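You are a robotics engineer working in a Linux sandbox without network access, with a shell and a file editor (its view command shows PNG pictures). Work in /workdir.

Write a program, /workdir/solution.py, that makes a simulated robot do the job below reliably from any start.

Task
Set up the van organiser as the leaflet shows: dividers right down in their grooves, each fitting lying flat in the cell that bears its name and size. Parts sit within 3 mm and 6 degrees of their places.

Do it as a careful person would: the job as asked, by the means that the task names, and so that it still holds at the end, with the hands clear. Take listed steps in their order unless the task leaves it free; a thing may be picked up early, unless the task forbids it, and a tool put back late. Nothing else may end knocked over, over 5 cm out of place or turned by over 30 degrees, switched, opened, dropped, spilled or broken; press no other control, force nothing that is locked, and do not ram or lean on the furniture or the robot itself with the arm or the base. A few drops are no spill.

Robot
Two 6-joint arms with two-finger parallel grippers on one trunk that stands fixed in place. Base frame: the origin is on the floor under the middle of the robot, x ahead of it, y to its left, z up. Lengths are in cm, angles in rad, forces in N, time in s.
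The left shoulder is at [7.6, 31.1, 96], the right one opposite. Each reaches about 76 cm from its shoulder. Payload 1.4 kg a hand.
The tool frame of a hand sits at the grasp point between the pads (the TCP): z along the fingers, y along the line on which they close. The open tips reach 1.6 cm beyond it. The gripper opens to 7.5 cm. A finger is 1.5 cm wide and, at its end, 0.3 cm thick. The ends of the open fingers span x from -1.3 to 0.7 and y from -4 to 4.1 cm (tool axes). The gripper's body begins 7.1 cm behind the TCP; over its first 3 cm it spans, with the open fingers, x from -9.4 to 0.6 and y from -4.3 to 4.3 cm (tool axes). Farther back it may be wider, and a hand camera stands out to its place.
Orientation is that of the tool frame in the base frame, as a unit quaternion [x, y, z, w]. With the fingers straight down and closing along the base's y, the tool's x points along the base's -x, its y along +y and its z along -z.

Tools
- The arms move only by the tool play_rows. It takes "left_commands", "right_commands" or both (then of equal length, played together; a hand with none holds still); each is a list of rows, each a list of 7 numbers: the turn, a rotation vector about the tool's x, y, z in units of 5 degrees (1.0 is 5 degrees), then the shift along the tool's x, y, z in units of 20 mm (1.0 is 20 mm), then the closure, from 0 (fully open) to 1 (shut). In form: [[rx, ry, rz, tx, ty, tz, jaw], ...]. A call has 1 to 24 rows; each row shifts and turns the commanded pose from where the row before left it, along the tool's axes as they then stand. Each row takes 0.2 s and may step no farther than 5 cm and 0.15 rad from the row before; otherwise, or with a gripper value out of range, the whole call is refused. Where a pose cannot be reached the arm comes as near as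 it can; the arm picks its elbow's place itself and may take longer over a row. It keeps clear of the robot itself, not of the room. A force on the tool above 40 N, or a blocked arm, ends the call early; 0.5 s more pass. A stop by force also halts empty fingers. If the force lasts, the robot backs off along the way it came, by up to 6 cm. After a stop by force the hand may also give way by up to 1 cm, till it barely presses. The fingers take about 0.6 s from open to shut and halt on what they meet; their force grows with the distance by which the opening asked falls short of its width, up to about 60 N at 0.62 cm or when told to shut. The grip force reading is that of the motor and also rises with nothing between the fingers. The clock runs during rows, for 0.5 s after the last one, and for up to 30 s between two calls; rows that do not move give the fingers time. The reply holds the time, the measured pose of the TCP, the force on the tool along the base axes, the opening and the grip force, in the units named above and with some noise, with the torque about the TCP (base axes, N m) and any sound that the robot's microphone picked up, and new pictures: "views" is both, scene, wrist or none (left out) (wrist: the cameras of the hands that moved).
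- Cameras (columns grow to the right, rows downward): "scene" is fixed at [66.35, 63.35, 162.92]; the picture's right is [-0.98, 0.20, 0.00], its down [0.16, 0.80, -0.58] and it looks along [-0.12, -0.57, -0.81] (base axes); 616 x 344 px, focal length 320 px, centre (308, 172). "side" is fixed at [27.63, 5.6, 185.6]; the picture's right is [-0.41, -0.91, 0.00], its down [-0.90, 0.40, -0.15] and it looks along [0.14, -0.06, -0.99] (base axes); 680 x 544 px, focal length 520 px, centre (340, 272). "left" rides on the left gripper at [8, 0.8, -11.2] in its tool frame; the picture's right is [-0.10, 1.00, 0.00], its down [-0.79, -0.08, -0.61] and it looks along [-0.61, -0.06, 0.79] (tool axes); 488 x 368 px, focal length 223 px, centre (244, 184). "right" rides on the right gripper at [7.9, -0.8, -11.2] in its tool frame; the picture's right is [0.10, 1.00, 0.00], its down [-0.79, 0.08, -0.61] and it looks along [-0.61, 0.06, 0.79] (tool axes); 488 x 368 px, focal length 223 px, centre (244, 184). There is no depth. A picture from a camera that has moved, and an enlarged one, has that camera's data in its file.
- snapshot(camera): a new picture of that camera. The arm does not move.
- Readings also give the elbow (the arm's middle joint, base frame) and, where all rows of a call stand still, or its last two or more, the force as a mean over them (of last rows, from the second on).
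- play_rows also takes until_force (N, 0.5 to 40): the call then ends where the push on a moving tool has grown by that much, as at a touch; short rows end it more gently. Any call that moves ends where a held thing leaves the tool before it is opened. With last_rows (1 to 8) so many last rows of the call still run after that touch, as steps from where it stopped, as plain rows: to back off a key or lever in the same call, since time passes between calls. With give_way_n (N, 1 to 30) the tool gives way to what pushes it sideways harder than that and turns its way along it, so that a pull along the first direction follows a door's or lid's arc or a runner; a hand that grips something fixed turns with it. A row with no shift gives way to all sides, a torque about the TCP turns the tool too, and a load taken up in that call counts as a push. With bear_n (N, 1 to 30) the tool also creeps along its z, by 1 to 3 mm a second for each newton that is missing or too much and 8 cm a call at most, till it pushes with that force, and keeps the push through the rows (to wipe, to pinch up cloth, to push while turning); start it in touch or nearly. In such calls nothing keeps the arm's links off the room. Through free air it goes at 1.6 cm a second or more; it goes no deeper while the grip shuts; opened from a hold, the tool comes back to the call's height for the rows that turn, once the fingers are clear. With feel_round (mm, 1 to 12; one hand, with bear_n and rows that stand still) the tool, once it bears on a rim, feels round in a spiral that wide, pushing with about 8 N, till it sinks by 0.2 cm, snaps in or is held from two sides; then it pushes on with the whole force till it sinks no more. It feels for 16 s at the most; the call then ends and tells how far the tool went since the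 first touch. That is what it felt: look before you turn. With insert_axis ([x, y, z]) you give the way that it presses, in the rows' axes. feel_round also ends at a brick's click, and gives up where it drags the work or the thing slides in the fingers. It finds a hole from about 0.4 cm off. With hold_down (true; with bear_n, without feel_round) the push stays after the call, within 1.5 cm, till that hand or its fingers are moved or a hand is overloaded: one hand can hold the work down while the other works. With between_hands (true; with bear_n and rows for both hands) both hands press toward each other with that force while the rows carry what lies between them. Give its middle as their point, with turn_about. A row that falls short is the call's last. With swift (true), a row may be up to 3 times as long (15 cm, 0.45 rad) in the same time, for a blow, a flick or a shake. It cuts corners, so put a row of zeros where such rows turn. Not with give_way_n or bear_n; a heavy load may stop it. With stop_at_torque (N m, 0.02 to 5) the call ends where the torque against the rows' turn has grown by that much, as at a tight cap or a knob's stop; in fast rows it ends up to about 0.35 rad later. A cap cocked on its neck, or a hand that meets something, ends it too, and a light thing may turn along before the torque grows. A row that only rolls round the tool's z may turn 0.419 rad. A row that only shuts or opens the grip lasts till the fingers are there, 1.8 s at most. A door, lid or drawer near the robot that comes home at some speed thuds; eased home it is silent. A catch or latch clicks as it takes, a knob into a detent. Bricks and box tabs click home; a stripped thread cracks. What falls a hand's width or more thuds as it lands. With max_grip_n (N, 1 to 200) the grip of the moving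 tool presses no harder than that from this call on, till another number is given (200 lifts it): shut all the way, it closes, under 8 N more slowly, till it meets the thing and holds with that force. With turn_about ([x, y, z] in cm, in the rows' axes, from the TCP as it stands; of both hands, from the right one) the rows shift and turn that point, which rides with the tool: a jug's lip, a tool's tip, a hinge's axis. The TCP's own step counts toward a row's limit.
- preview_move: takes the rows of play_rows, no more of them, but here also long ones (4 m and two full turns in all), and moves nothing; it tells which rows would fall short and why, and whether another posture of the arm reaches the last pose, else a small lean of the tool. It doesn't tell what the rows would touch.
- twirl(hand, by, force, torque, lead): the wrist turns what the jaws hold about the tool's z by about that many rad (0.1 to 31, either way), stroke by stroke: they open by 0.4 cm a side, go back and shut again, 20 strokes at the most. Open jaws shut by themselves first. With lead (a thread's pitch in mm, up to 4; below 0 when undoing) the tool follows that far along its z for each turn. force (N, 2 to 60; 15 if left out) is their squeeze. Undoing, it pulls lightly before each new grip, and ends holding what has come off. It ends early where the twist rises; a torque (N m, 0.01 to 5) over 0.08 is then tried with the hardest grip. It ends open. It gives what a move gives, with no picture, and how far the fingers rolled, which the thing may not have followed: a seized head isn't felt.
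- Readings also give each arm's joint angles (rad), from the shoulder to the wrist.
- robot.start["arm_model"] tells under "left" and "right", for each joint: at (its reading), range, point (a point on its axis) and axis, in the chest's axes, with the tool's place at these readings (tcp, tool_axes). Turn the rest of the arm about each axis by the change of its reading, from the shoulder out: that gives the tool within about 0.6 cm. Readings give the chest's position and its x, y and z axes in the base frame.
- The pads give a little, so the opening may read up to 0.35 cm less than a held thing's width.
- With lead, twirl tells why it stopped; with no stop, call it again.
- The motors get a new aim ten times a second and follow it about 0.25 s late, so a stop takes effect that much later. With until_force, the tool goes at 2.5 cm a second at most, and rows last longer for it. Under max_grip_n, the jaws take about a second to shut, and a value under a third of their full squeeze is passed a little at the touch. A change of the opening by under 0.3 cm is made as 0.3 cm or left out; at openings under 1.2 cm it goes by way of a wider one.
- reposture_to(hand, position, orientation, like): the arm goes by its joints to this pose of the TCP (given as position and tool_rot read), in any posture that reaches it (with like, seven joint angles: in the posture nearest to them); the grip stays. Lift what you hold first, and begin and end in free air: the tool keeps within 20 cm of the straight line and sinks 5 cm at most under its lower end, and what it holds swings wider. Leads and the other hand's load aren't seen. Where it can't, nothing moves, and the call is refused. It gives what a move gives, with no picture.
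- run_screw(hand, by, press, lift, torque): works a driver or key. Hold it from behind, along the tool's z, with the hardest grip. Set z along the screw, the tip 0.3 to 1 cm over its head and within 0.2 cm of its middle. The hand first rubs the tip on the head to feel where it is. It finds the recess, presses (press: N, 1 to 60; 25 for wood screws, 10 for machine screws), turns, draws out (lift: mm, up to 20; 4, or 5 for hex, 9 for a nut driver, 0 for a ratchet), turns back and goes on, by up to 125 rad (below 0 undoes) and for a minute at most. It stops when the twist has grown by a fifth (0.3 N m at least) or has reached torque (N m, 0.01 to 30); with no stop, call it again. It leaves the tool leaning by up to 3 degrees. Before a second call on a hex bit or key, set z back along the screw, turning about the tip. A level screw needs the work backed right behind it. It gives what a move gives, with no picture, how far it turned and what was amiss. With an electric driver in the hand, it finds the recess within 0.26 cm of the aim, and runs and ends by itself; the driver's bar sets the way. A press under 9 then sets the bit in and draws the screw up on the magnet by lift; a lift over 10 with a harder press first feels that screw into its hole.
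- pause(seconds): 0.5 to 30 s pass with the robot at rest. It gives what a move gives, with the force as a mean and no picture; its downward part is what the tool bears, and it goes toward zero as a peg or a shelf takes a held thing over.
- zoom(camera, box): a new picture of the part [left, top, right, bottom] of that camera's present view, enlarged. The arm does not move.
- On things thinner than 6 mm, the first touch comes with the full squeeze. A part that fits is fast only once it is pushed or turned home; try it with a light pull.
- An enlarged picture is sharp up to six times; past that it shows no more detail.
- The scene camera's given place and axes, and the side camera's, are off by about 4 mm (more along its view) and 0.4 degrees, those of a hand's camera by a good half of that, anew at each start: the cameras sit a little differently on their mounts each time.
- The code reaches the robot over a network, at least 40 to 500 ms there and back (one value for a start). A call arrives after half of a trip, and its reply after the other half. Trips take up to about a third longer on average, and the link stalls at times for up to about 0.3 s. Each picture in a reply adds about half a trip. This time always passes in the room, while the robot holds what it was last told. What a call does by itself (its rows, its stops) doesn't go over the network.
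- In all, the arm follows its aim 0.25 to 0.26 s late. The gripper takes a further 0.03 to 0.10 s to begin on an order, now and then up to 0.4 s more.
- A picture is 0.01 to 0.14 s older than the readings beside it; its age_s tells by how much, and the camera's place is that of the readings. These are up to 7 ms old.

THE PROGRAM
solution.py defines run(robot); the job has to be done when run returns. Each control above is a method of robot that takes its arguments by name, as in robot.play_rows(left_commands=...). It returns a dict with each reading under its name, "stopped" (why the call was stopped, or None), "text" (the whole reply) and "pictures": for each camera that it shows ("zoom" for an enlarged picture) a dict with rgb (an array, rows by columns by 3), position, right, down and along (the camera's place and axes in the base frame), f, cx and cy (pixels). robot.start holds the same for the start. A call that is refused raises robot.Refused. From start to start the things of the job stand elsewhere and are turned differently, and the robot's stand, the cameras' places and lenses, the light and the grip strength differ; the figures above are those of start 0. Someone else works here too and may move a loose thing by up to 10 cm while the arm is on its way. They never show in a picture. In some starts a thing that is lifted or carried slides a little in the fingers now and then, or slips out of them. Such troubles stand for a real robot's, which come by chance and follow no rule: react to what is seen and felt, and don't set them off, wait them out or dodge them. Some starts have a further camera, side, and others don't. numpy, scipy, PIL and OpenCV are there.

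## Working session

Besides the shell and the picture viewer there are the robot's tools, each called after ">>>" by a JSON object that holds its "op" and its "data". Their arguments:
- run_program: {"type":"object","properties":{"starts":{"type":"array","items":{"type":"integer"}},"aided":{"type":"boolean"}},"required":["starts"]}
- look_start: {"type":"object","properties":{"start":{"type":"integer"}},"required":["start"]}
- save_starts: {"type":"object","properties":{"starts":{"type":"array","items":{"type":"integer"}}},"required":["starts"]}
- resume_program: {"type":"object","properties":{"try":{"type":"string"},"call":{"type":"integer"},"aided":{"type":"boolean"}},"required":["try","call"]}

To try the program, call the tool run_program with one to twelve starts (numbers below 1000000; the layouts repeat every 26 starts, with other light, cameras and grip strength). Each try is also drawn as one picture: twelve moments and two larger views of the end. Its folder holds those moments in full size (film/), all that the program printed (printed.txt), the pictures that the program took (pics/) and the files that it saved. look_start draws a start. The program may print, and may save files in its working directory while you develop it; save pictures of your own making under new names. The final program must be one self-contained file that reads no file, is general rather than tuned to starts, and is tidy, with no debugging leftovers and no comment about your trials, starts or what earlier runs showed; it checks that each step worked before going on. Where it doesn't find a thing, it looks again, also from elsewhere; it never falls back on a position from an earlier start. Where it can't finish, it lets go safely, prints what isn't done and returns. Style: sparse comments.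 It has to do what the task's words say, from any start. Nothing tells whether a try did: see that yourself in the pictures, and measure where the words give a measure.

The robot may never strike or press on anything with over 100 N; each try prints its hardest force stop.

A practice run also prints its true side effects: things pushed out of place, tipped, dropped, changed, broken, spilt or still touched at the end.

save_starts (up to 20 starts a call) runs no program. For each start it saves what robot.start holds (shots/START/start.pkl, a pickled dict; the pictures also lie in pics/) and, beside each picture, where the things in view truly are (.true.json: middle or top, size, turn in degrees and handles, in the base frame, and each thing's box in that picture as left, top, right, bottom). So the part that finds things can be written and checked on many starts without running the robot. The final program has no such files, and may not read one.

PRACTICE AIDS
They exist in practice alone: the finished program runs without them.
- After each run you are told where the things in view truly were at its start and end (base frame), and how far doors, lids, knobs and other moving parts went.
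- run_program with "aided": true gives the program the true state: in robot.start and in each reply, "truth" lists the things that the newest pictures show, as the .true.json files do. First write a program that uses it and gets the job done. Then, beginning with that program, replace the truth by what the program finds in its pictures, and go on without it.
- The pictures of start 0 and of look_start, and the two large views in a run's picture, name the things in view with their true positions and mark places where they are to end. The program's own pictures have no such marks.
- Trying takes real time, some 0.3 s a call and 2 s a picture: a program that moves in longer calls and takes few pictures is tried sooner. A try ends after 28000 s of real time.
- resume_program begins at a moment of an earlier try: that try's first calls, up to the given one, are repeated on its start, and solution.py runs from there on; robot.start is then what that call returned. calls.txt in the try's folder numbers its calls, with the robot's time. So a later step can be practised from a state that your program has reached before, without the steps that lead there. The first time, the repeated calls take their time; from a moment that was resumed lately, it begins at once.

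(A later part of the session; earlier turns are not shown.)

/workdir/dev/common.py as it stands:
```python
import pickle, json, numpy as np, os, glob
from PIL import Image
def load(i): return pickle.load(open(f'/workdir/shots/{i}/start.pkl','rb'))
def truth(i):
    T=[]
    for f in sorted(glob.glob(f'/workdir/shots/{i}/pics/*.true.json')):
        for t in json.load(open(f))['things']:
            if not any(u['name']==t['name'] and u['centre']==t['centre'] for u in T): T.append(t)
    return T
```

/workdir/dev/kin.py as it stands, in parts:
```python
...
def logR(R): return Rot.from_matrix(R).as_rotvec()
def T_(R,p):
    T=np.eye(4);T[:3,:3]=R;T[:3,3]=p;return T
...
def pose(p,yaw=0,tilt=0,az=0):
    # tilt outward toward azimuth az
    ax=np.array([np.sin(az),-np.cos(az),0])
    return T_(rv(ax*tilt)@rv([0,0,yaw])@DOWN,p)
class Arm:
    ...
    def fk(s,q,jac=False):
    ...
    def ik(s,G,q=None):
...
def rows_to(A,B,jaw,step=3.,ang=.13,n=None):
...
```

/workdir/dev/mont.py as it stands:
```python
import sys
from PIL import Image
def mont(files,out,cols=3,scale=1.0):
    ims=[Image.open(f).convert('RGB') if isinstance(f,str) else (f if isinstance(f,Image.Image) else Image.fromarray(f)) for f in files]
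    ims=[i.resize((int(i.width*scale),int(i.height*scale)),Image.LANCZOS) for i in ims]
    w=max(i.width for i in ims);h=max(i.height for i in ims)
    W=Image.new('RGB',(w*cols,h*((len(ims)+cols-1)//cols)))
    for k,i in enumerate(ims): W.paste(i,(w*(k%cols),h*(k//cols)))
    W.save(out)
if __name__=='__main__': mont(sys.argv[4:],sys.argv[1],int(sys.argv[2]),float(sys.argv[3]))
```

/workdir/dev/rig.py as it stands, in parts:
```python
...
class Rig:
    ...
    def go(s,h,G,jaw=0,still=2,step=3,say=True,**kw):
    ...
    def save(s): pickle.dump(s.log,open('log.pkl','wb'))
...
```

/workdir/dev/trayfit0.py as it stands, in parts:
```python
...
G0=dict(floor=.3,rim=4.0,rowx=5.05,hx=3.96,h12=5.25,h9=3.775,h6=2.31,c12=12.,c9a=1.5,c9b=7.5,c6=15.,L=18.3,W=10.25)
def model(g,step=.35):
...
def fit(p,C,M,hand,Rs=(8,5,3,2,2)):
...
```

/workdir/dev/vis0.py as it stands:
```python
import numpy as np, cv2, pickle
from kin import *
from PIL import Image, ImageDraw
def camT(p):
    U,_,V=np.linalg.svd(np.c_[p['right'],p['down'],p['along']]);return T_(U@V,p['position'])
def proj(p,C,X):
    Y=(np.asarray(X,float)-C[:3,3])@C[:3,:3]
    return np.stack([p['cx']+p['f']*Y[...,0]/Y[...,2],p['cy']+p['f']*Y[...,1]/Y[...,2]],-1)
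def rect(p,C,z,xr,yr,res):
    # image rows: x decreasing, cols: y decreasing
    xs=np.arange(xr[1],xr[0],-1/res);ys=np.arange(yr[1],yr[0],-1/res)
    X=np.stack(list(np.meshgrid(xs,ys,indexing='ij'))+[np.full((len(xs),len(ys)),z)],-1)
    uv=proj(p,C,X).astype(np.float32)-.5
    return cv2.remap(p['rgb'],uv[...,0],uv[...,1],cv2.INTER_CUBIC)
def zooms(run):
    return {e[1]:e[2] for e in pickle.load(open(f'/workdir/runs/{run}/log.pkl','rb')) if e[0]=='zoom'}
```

View /workdir/view/a.png

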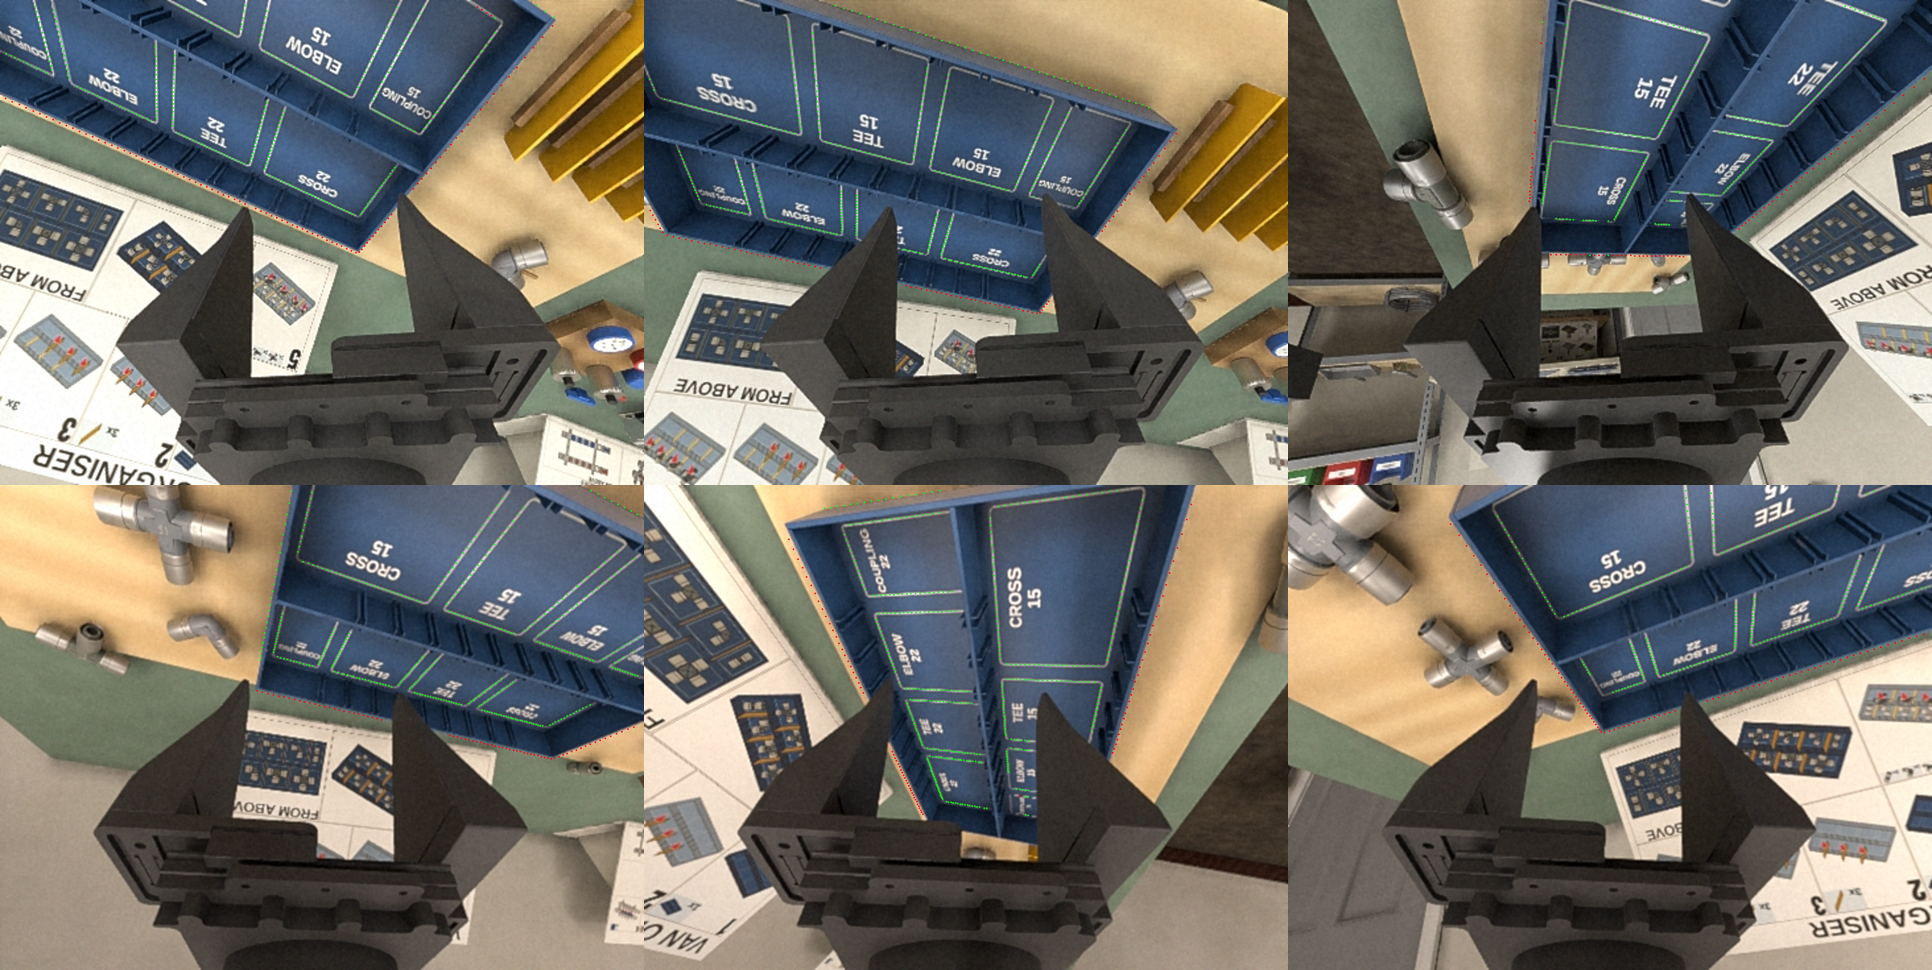

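```bash
cd /workdir/dev && cat > ba.py <<'E'
from trayfit0 import *
D=pickle.load(open('cal.pkl','rb'))
pics=[]
for st in (0,1,6):
    L=pickle.load(open(f'../runs/006_start{st}/log.pkl','rb'))
    pics+=[e[3]['pictures'][e[1]] for e in L if e[0]=='go' and e[3].get('pictures')]
items=[[p,inv(d['Tt'])@d['C'],True,d] for p,d in zip(pics,D) if d['q']>.65]
g=dict(G0);g['floor']=.45
free=[k for k in g if k not in('L',)]
for outer in range(4):
    M=model(g);H=np.zeros((len(free)+1,)*2);b=np.zeros(len(free)+1);qs=[]
    dM=[(model({**g,k:g[k]+1e-3})[0]-M[0])/1e-3 for k in free]
    for it in items:
        p=it[0];C,q,med,(i,uv,n,r)=fit(p,it[1],M,True,(4,3,2));it[1]=C;qs.append((q,med))
        it[3]['C']=it[3]['Tt']@C;it[3]['q']=q
        Y=(M[0][i]-C[:3,3])@C[:3,:3];r=((uv-proj(p,C,M[0][i]))*n).sum(1)
        gg=p['f']/Y[:,2:]*np.c_[n,-(n*Y[:,:2]).sum(1)/Y[:,2]];J=np.c_[-gg,np.cross(gg,Y)]
        Jg=np.stack([((d[i]@C[:3,:3])*gg).sum(1) for d in dM]+[(M[2][i]>0)*1.],1)
        w=1/(1+(r/.7)**2)**2
        A=J.T@(J*w[:,None]);B=J.T@(Jg*w[:,None]);Ai=np.linalg.inv(A)
        H+=Jg.T@(Jg*w[:,None])-B.T@Ai@B;b+=Jg.T@(w*r)-B.T@Ai@(J.T@(w*r))
    d=np.linalg.solve(H,b)
    for k,x in zip(free,d): g[k]+=x
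    print(np.mean(qs,0),{k:round(float(v),3) for k,v in g.items()},'edge bias px',d[-1])
pickle.dump(D,open('cal2.pkl','wb'))
E
python3 ba.py
```

```text
[0.9418256  0.06965456] {'floor': 0.396, 'rim': 3.947, 'rowx': 5.058, 'hx': 3.977, 'h12': 5.265, 'h9': 3.779, 'h6': 2.314, 'c12': 12.015, 'c9a': 1.501, 'c9b': 7.507, 'c6': 15.017, 'L': 18.3, 'W': 10.25} edge bias px -0.027173399174371615
[0.96019341 0.04631417] {'floor': 0.384, 'rim': 3.932, 'rowx': 5.058, 'hx': 3.978, 'h12': 5.265, 'h9': 3.779, 'h6': 2.314, 'c12': 12.014, 'c9a': 1.501, 'c9b': 7.507, 'c6': 15.016, 'L': 18.3, 'W': 10.251} edge bias px -0.05802535896523224
[0.96069724 0.04573931] {'floor': 0.382, 'rim': 3.929, 'rowx': 5.058, 'hx': 3.978, 'h12': 5.265, 'h9': 3.779, 'h6': 2.314, 'c12': 12.013, 'c9a': 1.501, 'c9b': 7.506, 'c6': 15.015, 'L': 18.3, 'W': 10.251} edge bias px -0.06081598544507561
[0.96072318 0.04580596] {'floor': 0.381, 'rim': 3.929, 'rowx': 5.058, 'hx': 3.978, 'h12': 5.265, 'h9': 3.779, 'h6': 2.314, 'c12': 12.013, 'c9a': 1.501, 'c9b': 7.506, 'c6': 15.015, 'L': 18.3, 'W': 10.251} edge bias px -0.060950931348554706
```

```bash
cd /workdir/dev && cat > cal1.py <<'E'
from trayfit0 import *
from scipy.optimize import least_squares
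np.set_printoptions(precision=2,suppress=True,linewidth=200)
D=pickle.load(open('cal2.pkl','rb'))
import matplotlib
E
python3 -c "import matplotlib" ; cat > cal1.py <<'E'
from trayfit0 import *
from scipy.optimize import least_squares
np.set_printoptions(precision=2,suppress=True,linewidth=200)
D=pickle.load(open('cal2.pkl','rb'))
for st in (0,1,6):
  S=pickle.load(open(f'../runs/006_start{st}/log.pkl','rb'))[0][1]
  for h in('left','right'):
    arm=Arm(S,h);d=[x for x in D if x['st']==st and x['h']==h and x['q']>.9]
    Q=np.array([np.array(x['r'][h+'_joint angles'])[[0,1,3,4,5,6]] for x in d])
    Ms=[inv(arm.fk(q))@x['C0'] for q,x in zip(Q,d)]
    M0=T_(Rot.from_matrix([m[:3,:3] for m in Ms]).mean().as_matrix(),np.mean([m[:3,3] for m in Ms],0))
    Q=np.array([arm.ik(x['C0']@inv(M0),q)[0] for q,x in zip(Q,d)])
    QC=np.array([arm.ik(x['G'],q)[0] for q,x in zip(Q,d)])
    def res(v,k):
        M=M0@T_(rv(v[9:12]),v[6:9]);out=[]
        for q,qc,x in zip(Q,QC,d):
            T,J,pt,ax=arm.fk(q,True)
            tau=np.zeros(6)
            for j,(m,c) in enumerate(((1.5,(pt[1]+pt[2])/2),(1.,(pt[2]+pt[3])/2),(.5,(pt[3]+pt[4])/2),(1.0,(T@[-4.4,0,-11,1])[:3]))):
                n=(2,3,4,6)[j];tau[:n]+=(np.cross(c-pt[:n],[0,0,-m*.098])*ax[:n]).sum(1)
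            dq=v[:6].copy()
            if k>0: dq+=v[12:18]*tau
            if k>1: dq+=v[18:24]*np.tanh((qc-q)/.005)
            E=inv(arm.fk(q+dq)@M@T_(np.eye(3),[0,0,0]))@x['C']
            out.append(np.r_[E[:3,3],logR(E[:3,:3])*20])
        return np.r_[np.ravel(out),v[6:9]*.2,v[9:12]*10,v[12:]*1]
    for k in (0,1,2):
        s=least_squares(res,np.zeros(24),args=(k,));e=s.fun[:6*len(d)].reshape(-1,6)
        print(st,h,k,'rms cm',e[:,:3].std().round(3),'deg',np.degrees(e[:,3:].std()/20).round(3),'off',np.degrees(s.x[:6]),'mount',s.x[6:9],np.degrees(s.x[9:12]),*(['comp',np.degrees(s.x[12:18])] if k else []),*(['back',np.degrees(s.x[18:])] if k>1 else []))
E
python3 cal1.py
```

```text
0 left 0 rms cm 0.077 deg 0.204 off [-0.02 -0.01  0.64 -0.89 -0.23 -2.47] mount [-0.06  0.34 -0.2 ] [0.16 0.   0.02]
0 left 1 rms cm 0.074 deg 0.181 off [-0.02  0.34  1.67 -1.08 -0.25 -2.47] mount [-0.05  0.28 -0.15] [0.21 0.02 0.04] comp [-0.   -0.03 -0.22  0.79  3.38 -0.02]
0 left 2 rms cm 0.038 deg 0.088 off [-0.03 -0.97 -0.98 -0.79 -0.31 -2.47] mount [-0.04  0.21 -0.04] [0.27 0.07 0.07] comp [0.   0.07 0.28 0.4  0.51 0.01] back [-0.22 -0.09  0.01 -0.1  -0.16 -0.13]
0 right 0 rms cm 0.126 deg 0.229 off [-1.62  2.01 -3.06  4.33 -2.19  1.34] mount [ 0.01 -0.03  0.08] [-0.26 -0.04 -0.04]
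0 right 1 rms cm 0.117 deg 0.227 off [-1.62  3.33 -2.13  3.77 -2.23  1.33] mount [ 0.   -0.07  0.11] [-0.22 -0.06 -0.05] comp [-0.   -0.11 -0.18  1.04  1.56  0.01]
0 right 2 rms cm 0.091 deg 0.181 off [-1.63  2.6  -4.89  4.04 -2.2   1.35] mount [-0.01 -0.02  0.01] [-0.25 -0.04 -0.03] comp [ 0.   -0.03  0.26  0.71  0.17  0.  ] back [-0.21 -0.05  0.12 -0.06 -0.15 -0.12]
1 left 0 rms cm 0.089 deg 0.175 off [ 0.65 -0.8   2.13 -2.32  0.96 -1.2 ] mount [ 0.09  0.1  -0.41] [-0.18 -0.22 -0.2 ]
1 left 1 rms cm 0.088 deg 0.164 off [ 0.64 -1.53  3.45 -2.37  0.93 -1.2 ] mount [ 0.08  0.06 -0.36] [-0.13 -0.21 -0.19] comp [-0.    0.05 -0.23  0.11  1.78  0.01]
1 left 2 rms cm 0.067 deg 0.106 off [ 0.71 -1.27  2.58 -2.27  1.02 -1.1 ] mount [ 0.13  0.07 -0.31] [-0.13 -0.16 -0.17] comp [-0.    0.02 -0.05 -0.1  -0.26  0.  ] back [-0.19 -0.06 -0.13 -0.1  -0.19 -0.13]
1 right 0 rms cm 0.135 deg 0.189 off [-0.29  2.42 -3.4   2.81  0.38 -1.44] mount [-0.02  0.18 -0.27] [ 0.35 -0.15 -0.11]
1 right 1 rms cm 0.133 deg 0.177 off [-0.3   3.25 -2.06  2.64  0.38 -1.45] mount [-0.02  0.17 -0.28] [ 0.33 -0.15 -0.11] comp [-0.   -0.06 -0.27  0.48  0.33 -0.05]
1 right 2 rms cm 0.091 deg 0.127 off [-0.24  2.78 -3.92  2.6   0.37 -1.4 ] mount [-0.03  0.28 -0.23] [ 0.25 -0.15 -0.1 ] comp [-0.   -0.03  0.13  0.29  0.07  0.  ] back [-0.28 -0.06  0.07 -0.09 -0.1   0.01]
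6 left 0 rms cm 0.095 deg 0.219 off [ 0.6   0.75 -0.92  0.96  2.21  1.96] mount [-0.18  0.07 -0.18] [-0.05 -0.05  0.03]
6 left 1 rms cm 0.09 deg 0.205 off [0.6  1.14 0.68 0.68 2.21 1.96] mount [-0.18  0.06 -0.19] [-0.04 -0.04  0.03] comp [-0.   -0.03 -0.32  0.89  1.69 -0.08]
6 left 2 rms cm 0.056 deg 0.086 off [ 0.51  0.94 -0.24  0.83  2.22  1.98] mount [-0.16  0.08 -0.14] [-0.1  -0.01  0.05] comp [ 0.   -0.01 -0.15  0.72  1.04 -0.02] back [-0.3  -0.09  0.   -0.07 -0.12 -0.13]
6 right 0 rms cm 0.124 deg 0.214 off [ 0.61 -1.08  2.02 -1.73  0.46 -0.45] mount [-0.02 -0.18 -0.05] [-0.26  0.04  0.04]
6 right 1 rms cm 0.11 deg 0.192 off [ 0.64 -2.79  5.28 -1.85  0.63 -0.42] mount [-0.02 -0.35  0.18] [-0.23  0.14  0.11] comp [ 0.    0.12 -0.64  1.35  2.81 -0.01]
6 right 2 rms cm 0.088 deg 0.124 off [ 0.68 -3.18  5.01 -1.75  0.66 -0.4 ] mount [-0.   -0.38  0.23] [-0.14  0.13  0.1 ] comp [ 0.    0.14 -0.58  1.09  0.31 -0.01] back [-0.18 -0.1  -0.03 -0.09 -0.2  -0.17]Traceback (most recent call last):
  File "<string>", line 1, in <module>
    import matplotlib
ModuleNotFoundError: No module named 'matplotlib'
```

```bash
cd /workdir/dev && cat > cal2.py <<'E'
from trayfit0 import *
np.set_printoptions(precision=2,suppress=True,linewidth=200)
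for st in (0,1,6):
  L=pickle.load(open(f'../runs/006_start{st}/log.pkl','rb'));S=L[0][1]
  for h in('left','right'):
    arm=Arm(S,h);A=[];B=[]
    for e in L[1:]:
        if e[1]!=h: continue
        r=e[3];q=np.array(r[h+'_joint angles'])[[0,1,3,4,5,6]];qc=arm.ik(e[2],q)[0]
        T,J,_,_=arm.fk(q,True);J=J.copy();J[:3]/=100
        A.append(J.T@np.r_[r[h+'_mean force'],r[h+'_torque']]);B.append(qc-q)
    A=np.array(A);B=np.array(B)
    f=[np.polyfit(A[:,j],B[:,j],1) for j in range(6)]
    print(st,h,'kp',np.array([-1/x[0] for x in f]),'bias',np.degrees([x[1] for x in f]),'res',np.degrees([np.std(np.polyval(f[j],A[:,j])-B[:,j]) for j in range(6)]))
E
python3 cal2.py
cd /workdir && cat > solution.py <<'E'
import sys; sys.path.insert(0,'/workdir/dev')
from rig import *
import time
def run(robot):
    g=Rig(robot);h='left';arm=g.arm[h];out=open('out.txt','w')
    def P(*a): print(*a,file=out)
    G=pose([52,12,86],0,.3,0)
    g.go(h,G,say=False)
    qc=arm.ik(G)[0]
    def step(qn,still=2,n=1,**kw):
        Gn=arm.fk(qn);rows=rows_to(g.cmd[h],Gn,0,n=n)+[[0]*7]*still;g.cmd[h]=Gn
        r=robot.play_rows(left_commands=rows,**kw);g.log.append(('go',h,Gn,r))
        return np.array(r[h+'_joint angles'])[[0,1,3,4,5,6]],r
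    P(robot.preview_move(left_commands=[[0,0,0,0,0,1,0]]))
    P(robot.preview_move(left_commands=[[0,0,0,-20,0,0,0]]))
    q0=qc.copy();t=time.time()
    for d in [.5]*8+[.1]*4+[0,0]+[-.5]*10+[-.1]*4+[0,0]+[3,.2,.2,-3,-.2,-.2,4,-4]:
        qc=qc+np.radians(d);q,r=step(qc,still=0)
        P(d,'q',np.degrees(q-q0).round(2),'lag',np.degrees(qc-q).round(2),r['clock'])
    P('real',time.time()-t)
    q,r=step(q0,2,3)
    rows=rows_to(g.cmd[h],T_(G[:3,:3],G[:3,3]+[0,0,-12]),1,n=12)
    r=robot.play_rows(left_commands=[[0]*6+[1]]*4)
    r=robot.play_rows(left_commands=rows,until_force=5);P(r['text'])
    r=robot.play_rows(left_commands=[[0]*6+[1]]*3);P(r['text'])
    g.save()
E
```

```text
0 left kp [2083.28  -61.91  212.96 -269.91   11.45 -689.33] bias [-0.07 -0.63  0.16 -0.08  0.05  0.08] res [0.26 1.   0.69 0.86 0.57 1.  ]
0 right kp [-1443.56   -65.45   189.25  -177.39    29.54   544.17] bias [-0.07 -0.44 -0.29 -0.07 -0.26  0.1 ] res [0.27 0.99 0.57 0.76 1.01 0.84]
1 left kp [-1206.16   -72.43   206.7   -293.25    15.7    191.29] bias [-0.04 -0.79  0.06  0.12  0.06  0.13] res [0.22 1.26 0.61 1.18 0.88 0.92]
1 right kp [ 178.32  -73.45  213.3  -216.77   33.15 -319.06] bias [ 0.09 -0.52  0.11 -0.18 -0.11 -0.02] res [0.31 1.02 0.49 1.09 0.83 0.73]
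6 left kp [ 336.06  -67.2   179.32 -217.44   10.75   55.86] bias [-0.12 -0.16 -0.25 -0.01 -0.14 -0.1 ] res [0.28 1.3  0.44 1.04 0.66 1.  ]
6 right kp [ 123.42  -60.78  204.06 -244.46   24.53  624.15] bias [ 0.21 -0.73 -0.17 -0.23  0.04 -0.06] res [0.25 0.92 0.46 0.83 0.93 0.77]
```

>>> {"op": "run_program", "data": {"starts": [0]}}

```text
start 0: the program crashed; ended at 30 s after 34 calls; force stops 0; side effects: none; picture: runs/007_start0/film.png
truly, at the start (base frame, cm): large cross middle [44.8, -18.5, 74.5], turned -83.0 degrees; yellow divider middle [47.8, 47.0, 75.0], turned -90.0 degrees; large tee middle [37.6, -6.0, 73.9], turned 107.0 degrees; yellow divider middle [47.8, 43.6, 75.0], turned -90.0 degrees; large elbow middle [61.7, 40.9, 74.5], turned 61.0 degrees; yellow divider middle [47.8, 40.2, 75.0], turned -90.0 degrees; large coupling middle [43.1, -33.8, 74.5], turned 42.0 degrees; small coupling middle [71.6, 39.1, 73.9], turned 28.0 degrees; yellow divider middle [47.8, 36.8, 75.0], turned -90.0 degrees; small elbow middle [64.7, -16.6, 74.2], turned -55.0 degrees; yellow divider middle [47.8, 33.4, 75.0], turned -90.0 degrees; small tee middle [69.7, -27.6, 74.2], turned 65.0 degrees; yellow divider middle [47.8, 30.0, 75.0], turned -90.0 degrees; small cross middle [55.3, -18.5, 74.2], turned -85.0 degrees
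truly, at the end (base frame, cm): large cross middle [44.8, -18.5, 74.5], turned -83.0 degrees; yellow divider middle [47.8, 47.0, 75.0], turned -90.0 degrees; large tee middle [37.6, -6.0, 73.9], turned 107.0 degrees; yellow divider middle [47.8, 43.6, 75.0], turned -90.0 degrees; large elbow middle [61.7, 40.9, 74.5], turned 61.0 degrees; yellow divider middle [47.8, 40.2, 75.0], turned -90.0 degrees; large coupling middle [43.1, -33.8, 74.5], turned 42.0 degrees; small coupling middle [71.6, 39.1, 73.9], turned 28.0 degrees; yellow divider middle [47.8, 36.8, 75.0], turned -90.0 degrees; small elbow middle [64.7, -16.6, 74.2], turned -55.0 degrees; yellow divider middle [47.8, 33.4, 75.0], turned -90.0 degrees; small tee middle [69.7, -27.6, 74.2], turned 65.0 degrees; yellow divider middle [47.8, 30.0, 75.0], turned -90.0 degrees; small cross middle [55.3, -18.5, 74.2], turned -85.0 degrees; van organiser middle [56.3, 7.0, 75.2], turned -90.0 degrees; organiser kit board middle [55.3, 7.0, 73.2], turned -90.0 degrees
Traceback (most recent call last):
  File "solution.py", line 18, in run
    qc=qc+np.radians(d);q,r=step(qc,still=0)
                            ~~~~^^^^^^^^^^^^
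  File "solution.py", line 12, in step
    r=robot.play_rows(left_commands=rows,**kw);g.log.append(('go',h,Gn,r))
Refused: row 1 steps farther than a row can; nothing moved
```

```bash
cd /workdir && grep -v "^right\|^chest\|elbow" runs/007_start0/out.txt
```

```text
{'stopped': None, 'text': 'every row is in reach', 'every row is in reach': '', 'pictures': {}}
{'stopped': None, 'text': "left hand would fall short: row 1 (row 1: the arm can't take that pose from this posture; short by 35.0 cm and 0.0 rad; no clear posture reaches the last pose from here)", 'left hand would fall short': "row 1 (row 1: the arm can't take that pose from this posture; short by 35.0 cm and 0.0 rad; no clear posture reaches the last pose from here)", 'pictures': {}}
0.5 q [ 0.03 -1.23  1.64 -0.57 -0.76 -0.8 ] lag [ 0.47  1.73 -1.14  1.07  1.26  1.3 ] 5.3
0.5 q [ 0.43 -0.83  1.41  0.06 -0.47 -0.11] lag [ 0.57  1.83 -0.41  0.94  1.47  1.11] 6.3
0.5 q [ 1.12 -0.02  1.41  0.86  0.22  0.29] lag [0.38 1.52 0.09 0.64 1.28 1.21] 7.1
0.5 q [1.64 0.32 1.41 1.26 0.85 0.92] lag [0.36 1.68 0.59 0.74 1.15 1.08] 8.0
0.5 q [2.04 0.83 1.93 1.55 1.25 1.49] lag [0.46 1.67 0.57 0.95 1.25 1.01] 8.8
0.5 q [2.5  1.52 2.21 2.23 1.65 2.01] lag [0.5  1.48 0.79 0.77 1.35 0.99] 9.6
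0.5 q [3.01 1.64 3.02 2.23 2.34 2.29] lag [0.49 1.86 0.48 1.27 1.16 1.21] 10.5
0.5 q [3.64 2.32 3.65 2.86 2.91 3.1 ] lag [0.36 1.68 0.35 1.14 1.09 0.9 ] 11.4
0.1 q [3.7  2.67 3.65 3.32 3.02 3.21] lag [0.4  1.43 0.45 0.78 1.08 0.89] 12.2
0.1 q [3.7  2.67 3.93 3.44 3.14 3.21] lag [0.5  1.53 0.27 0.76 1.06 0.99] 13.1
0.1 q [3.81 2.95 3.93 3.72 3.14 3.21] lag [0.49 1.35 0.37 0.58 1.16 1.09] 14.1
0.1 q [3.81 2.95 3.93 3.72 3.14 3.21] lag [0.59 1.45 0.47 0.68 1.26 1.19] 15.0
0 q [3.93 2.95 3.93 3.72 3.14 3.21] lag [0.47 1.45 0.47 0.68 1.26 1.19] 15.8
0 q [3.93 2.95 3.93 3.72 3.25 3.21] lag [0.47 1.45 0.47 0.68 1.15 1.19] 16.6
-0.5 q [3.81 2.95 3.93 3.72 3.14 3.21] lag [ 0.09  0.95 -0.03  0.18  0.76  0.69] 17.5
-0.5 q [3.53 2.95 3.93 3.67 3.14 3.21] lag [-0.13  0.45 -0.53 -0.27  0.26  0.19] 18.3
-0.5 q [3.41 2.95 3.36 3.67 3.14 3.21] lag [-0.51 -0.05 -0.46 -0.77 -0.24 -0.31] 19.2
-0.5 q [2.84 2.84 2.96 3.55 3.02 3.1 ] lag [-0.44 -0.44 -0.56 -1.15 -0.62 -0.7 ] 20.0
-0.5 q [2.33 2.84 2.62 3.04 2.91 2.81] lag [-0.43 -0.94 -0.72 -1.14 -1.01 -0.91] 20.9
-0.5 q [1.92 2.84 2.21 2.52 2.62 2.52] lag [-0.52 -1.44 -0.81 -1.12 -1.22 -1.12] 21.7
-0.5 q [1.52 2.84 1.24 2.35 2.22 2.01] lag [-0.62 -1.94 -0.34 -1.45 -1.32 -1.11] 22.6
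-0.5 q [1.01 2.73 1.13 1.43 1.82 1.38] lag [-0.61 -2.33 -0.73 -1.03 -1.42 -0.98] 23.4
-0.5 q [0.32 2.27 0.72 1.03 1.13 0.69] lag [-0.42 -2.37 -0.82 -1.13 -1.23 -0.79] 24.3
-0.5 q [ 0.03  1.87 -0.13  0.86  0.62  0.63] lag [-0.63 -2.47 -0.47 -1.46 -1.22 -1.23] 25.1
-0.1 q [-0.2   1.35 -0.13  0.57  0.45  0.29] lag [-0.5  -2.05 -0.57 -1.27 -1.15 -0.99] 26.0
-0.1 q [-0.2   1.35 -0.54  0.23  0.45  0.12] lag [-0.6  -2.15 -0.26 -1.03 -1.25 -0.92] 26.9
-0.1 q [-0.2   1.35 -0.54  0.17  0.33 -0.11] lag [-0.7  -2.25 -0.36 -1.07 -1.23 -0.79] 27.7
-0.1 q [-0.37  1.35 -0.54  0.17  0.33 -0.11] lag [-0.63 -2.35 -0.46 -1.17 -1.33 -0.89] 28.5
0 q [-0.37  1.35 -0.65  0.17  0.33 -0.11] lag [-0.63 -2.35 -0.35 -1.17 -1.33 -0.89] 29.4
0 q [-0.37  1.35 -0.65  0.17  0.33 -0.11] lag [-0.63 -2.35 -0.35 -1.17 -1.33 -0.89] 30.2
```

```bash
cd /workdir/dev && python3 - <<'E'
from trayfit0 import *
from mont import mont
L=pickle.load(open('../runs/004_start0/log.pkl','rb'))
D=pickle.load(open('cal2.pkl','rb'))
S=pickle.load(open('../shots/0/start.pkl','rb'));arm=Arm(S,'left')
off=np.radians([-0.02,-0.01,0.64,-0.89,-0.23,-2.47])
ims=[];last=None
for e in L:
    if len(e)==3: last=e[2];continue
    if e[0] in('g0','g1','g2','g4'):
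        q=np.array(last['left_joint angles'])[[0,1,3,4,5,6]];T=arm.fk(q+off);p=e[1];C=inv(T)@camT(p)
        res=32
        zs=np.arange(3,-21,-1/res)
        if e[0] in('g0','g4'):
            a=np.arange(-11,11,1/res);Z,A=np.meshgrid(zs,a,indexing='ij');X=np.stack([0*A-1,A,Z],-1)
        else:
            a=np.arange(-11,11,1/res);Z,A=np.meshgrid(zs,a,indexing='ij');X=np.stack([A,0*A+np.sign(C[1,3])*(4 if e[0]=='g1' else 0),Z],-1)
        print(e[0],C[:3,3].round(1))
        uv=proj(p,C,X).astype(np.float32)-.5
        im=Image.fromarray(np.clip(cv2.remap(p['rgb'],uv[...,0],uv[...,1],cv2.INTER_CUBIC)*1.3,0,255).astype(np.uint8));d=ImageDraw.Draw(im,'RGBA')
        for k in range(-11,12): d.line([((k+11)*res,0),((k+11)*res,2000)],fill=(255,0,0,120 if k else 255));d.text(((k+11)*res+2,2),str(k),fill='white')
        for k in range(-21,4): d.line([(0,(3-k)*res),(2000,(3-k)*res)],fill=(255,0,0,120 if k else 255));d.text((2,(3-k)*res),str(k),fill='white')
        ims.append(im)
mont(ims,'../view/a.png',2)
E
```

```text
g0 [-76.  -12.3  -5.8]
g1 [-12.7  75.8  -5.2]
g2 [  9.6 -76.5  -5.4]
g4 [-78.4 -11.9  -7.5]
```

View /workdir/view/a.png

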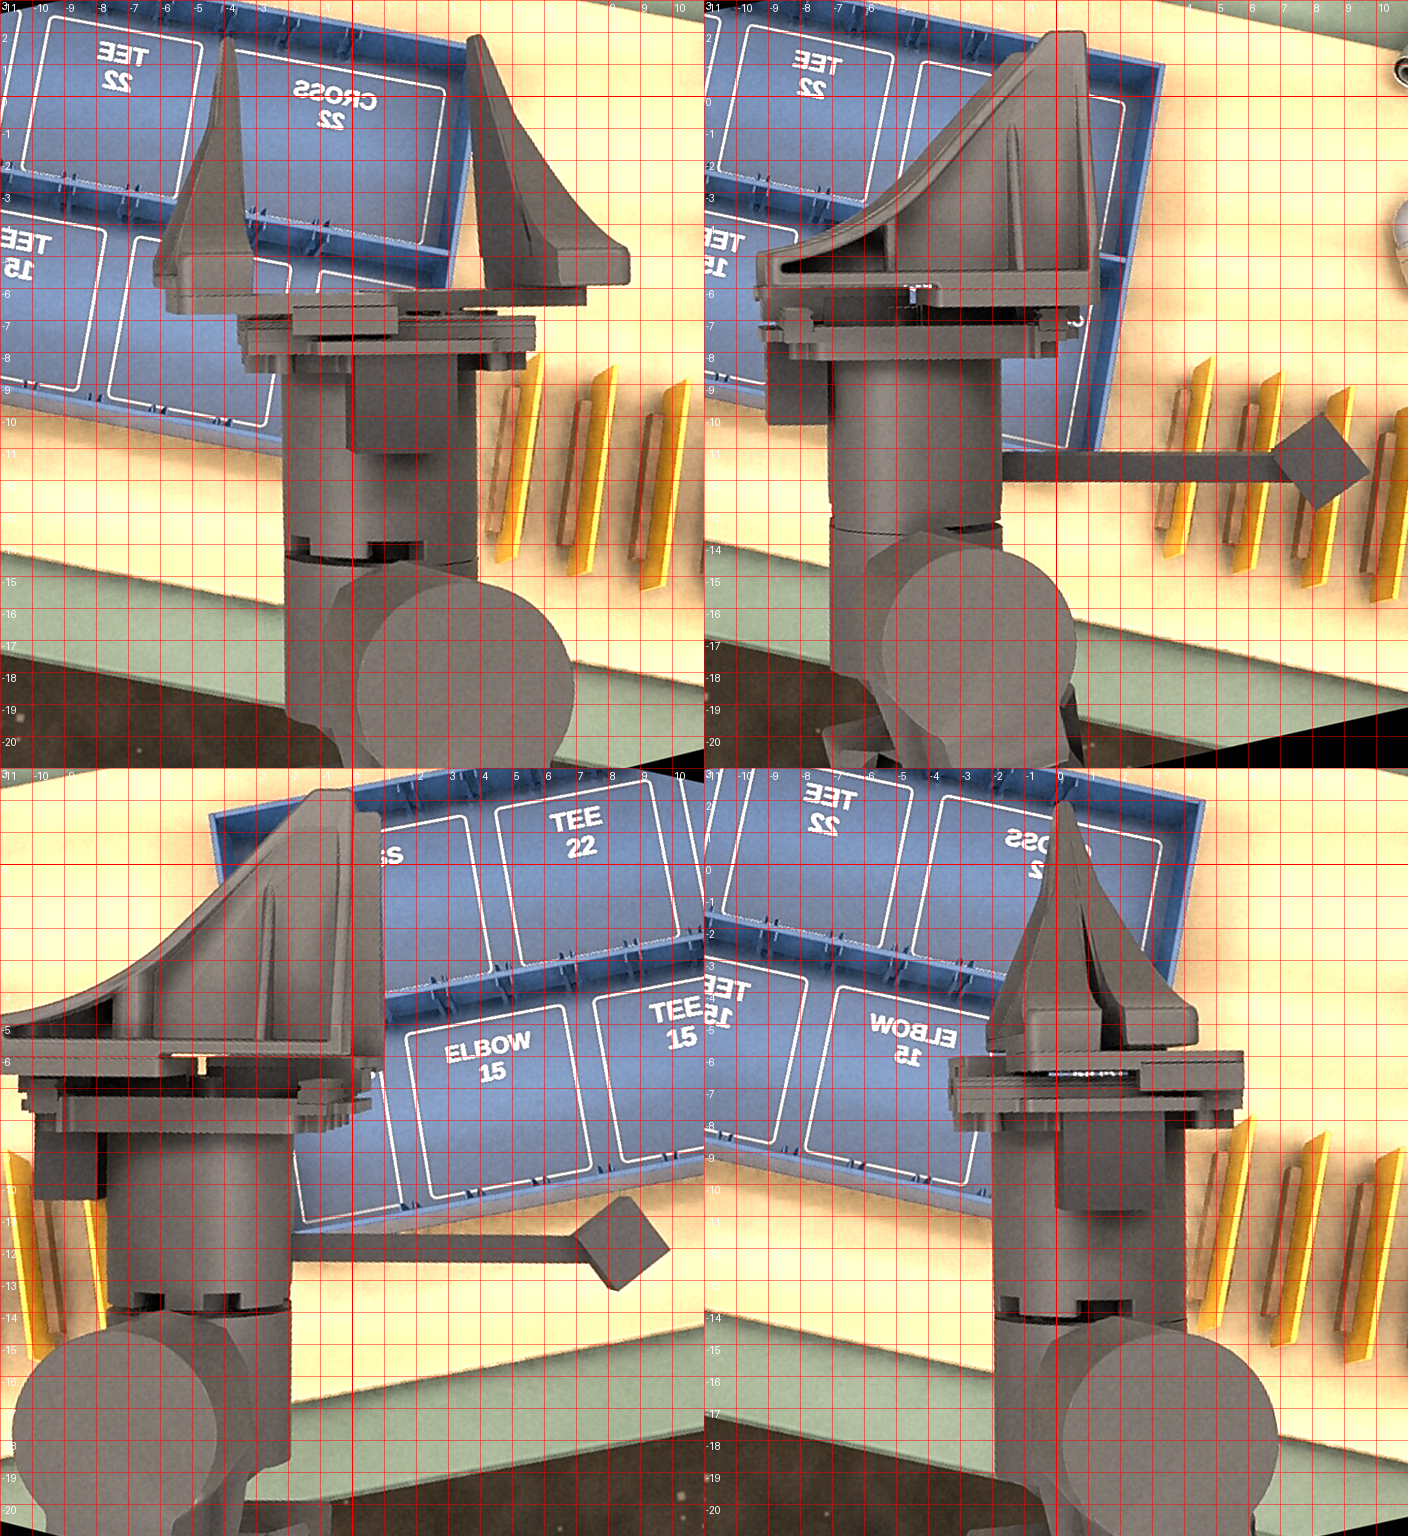

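```bash
cd /workdir/dev && cat >> common.py <<'E'
def tray_xy(i):
    dv=[t for t in truth(i) if 'div' in t['name']]
    return np.array([dv[0]['centre'][0]+8.5,min(t['centre'][1] for t in dv)-23,73.2])
E
python3 - <<'E'
from trayfit0 import *
from common import *
from mont import mont
np.set_printoptions(precision=2,suppress=True,linewidth=200)
def ray(i,u,v,cam='side'):
    p=load(i)['pictures'][cam];d=p['along']+p['right']*(u-p['cx'])/p['f']+p['down']*(v-p['cy'])/p['f'];return p['position']-tray_xy(i),d/np.linalg.norm(d)
def tri(*R):
    A=sum(np.eye(3)-np.outer(d,d) for o,d in R);b=sum((np.eye(3)-np.outer(d,d))@o for o,d in R);return np.linalg.solve(A,b)
def onz(r,z): return r[0]+r[1]*(z-r[0][2])/r[1][2]
print('bl',onz(ray(0,167,193),-1.2),onz(ray(4,419,450),-1.2),'br',onz(ray(0,330,109),-1.2),onz(ray(4,183,444),-1.2))
print('tl',tri(ray(0,82,78),ray(1,86,171),ray(0,193,239,'scene')),'tr',tri(ray(1,252,30),ray(5,134,55),ray(2,602,113),ray(3,574,85)))
ims=[]
for i in (1,4,5,10,16,22):
    p=load(i)['pictures']['side'];c=tray_xy(i);C=camT(p);C[:3,3]-=c
    r=rect(p,C,-.5,(-32,42),(-70,80),6);im=Image.fromarray(r);d=ImageDraw.Draw(im,'RGBA')
    for y in range(-70,81,10): d.line([((80-y)*6,0),((80-y)*6,500)],fill=(255,0,0,70));d.text(((80-y)*6+2,2),str(y),fill='red')
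    for x in range(-30,41,10): d.line([(0,(42-x)*6),(900,(42-x)*6)],fill=(255,0,0,70));d.text((2,(42-x)*6),str(x),fill='red')
    ims.append(im)
mont(ims,'../view/a.png',2)
rel={}
for i in range(26):
    for t in truth(i):
        if t['name'][:5] in('large','small'): rel.setdefault(t['name'],[]).append(np.array(t['centre'])-tray_xy(i))
for k,v in rel.items(): print(k,np.min(v,0),np.max(v,0))
E
```

```text
bl [20.11 19.67 -1.2 ] [20.91 13.32 -1.2 ] br [ 23.48 -22.27  -1.2 ] [ 20.52 -29.26  -1.2 ]
tl [31.45 19.87 26.8 ] tr [ 28.98 -19.96  33.55]
large cross [-17.9 -44.1   0.9] [-3.5 -6.   1.3]
large tee [-18.7 -46.    0.1] [ 15.3 -13.    1.3]
large elbow [ 3.8 23.4  0.1] [18.2 35.4  1.3]
large coupling [-19.6 -51.8   0.1] [ -7.9 -10.8   1.3]
small coupling [ 3.8 15.6 -0.2] [21.  38.3  1. ]
small elbow [  7.3 -36.5  -0.2] [ 19.5 -22.4   1. ]
small tee [  6.  -37.7  -0.2] [ 19.3 -22.5   1. ]
small cross [-18.  -42.7   0.6] [ 4.5 -9.2  1. ]
```

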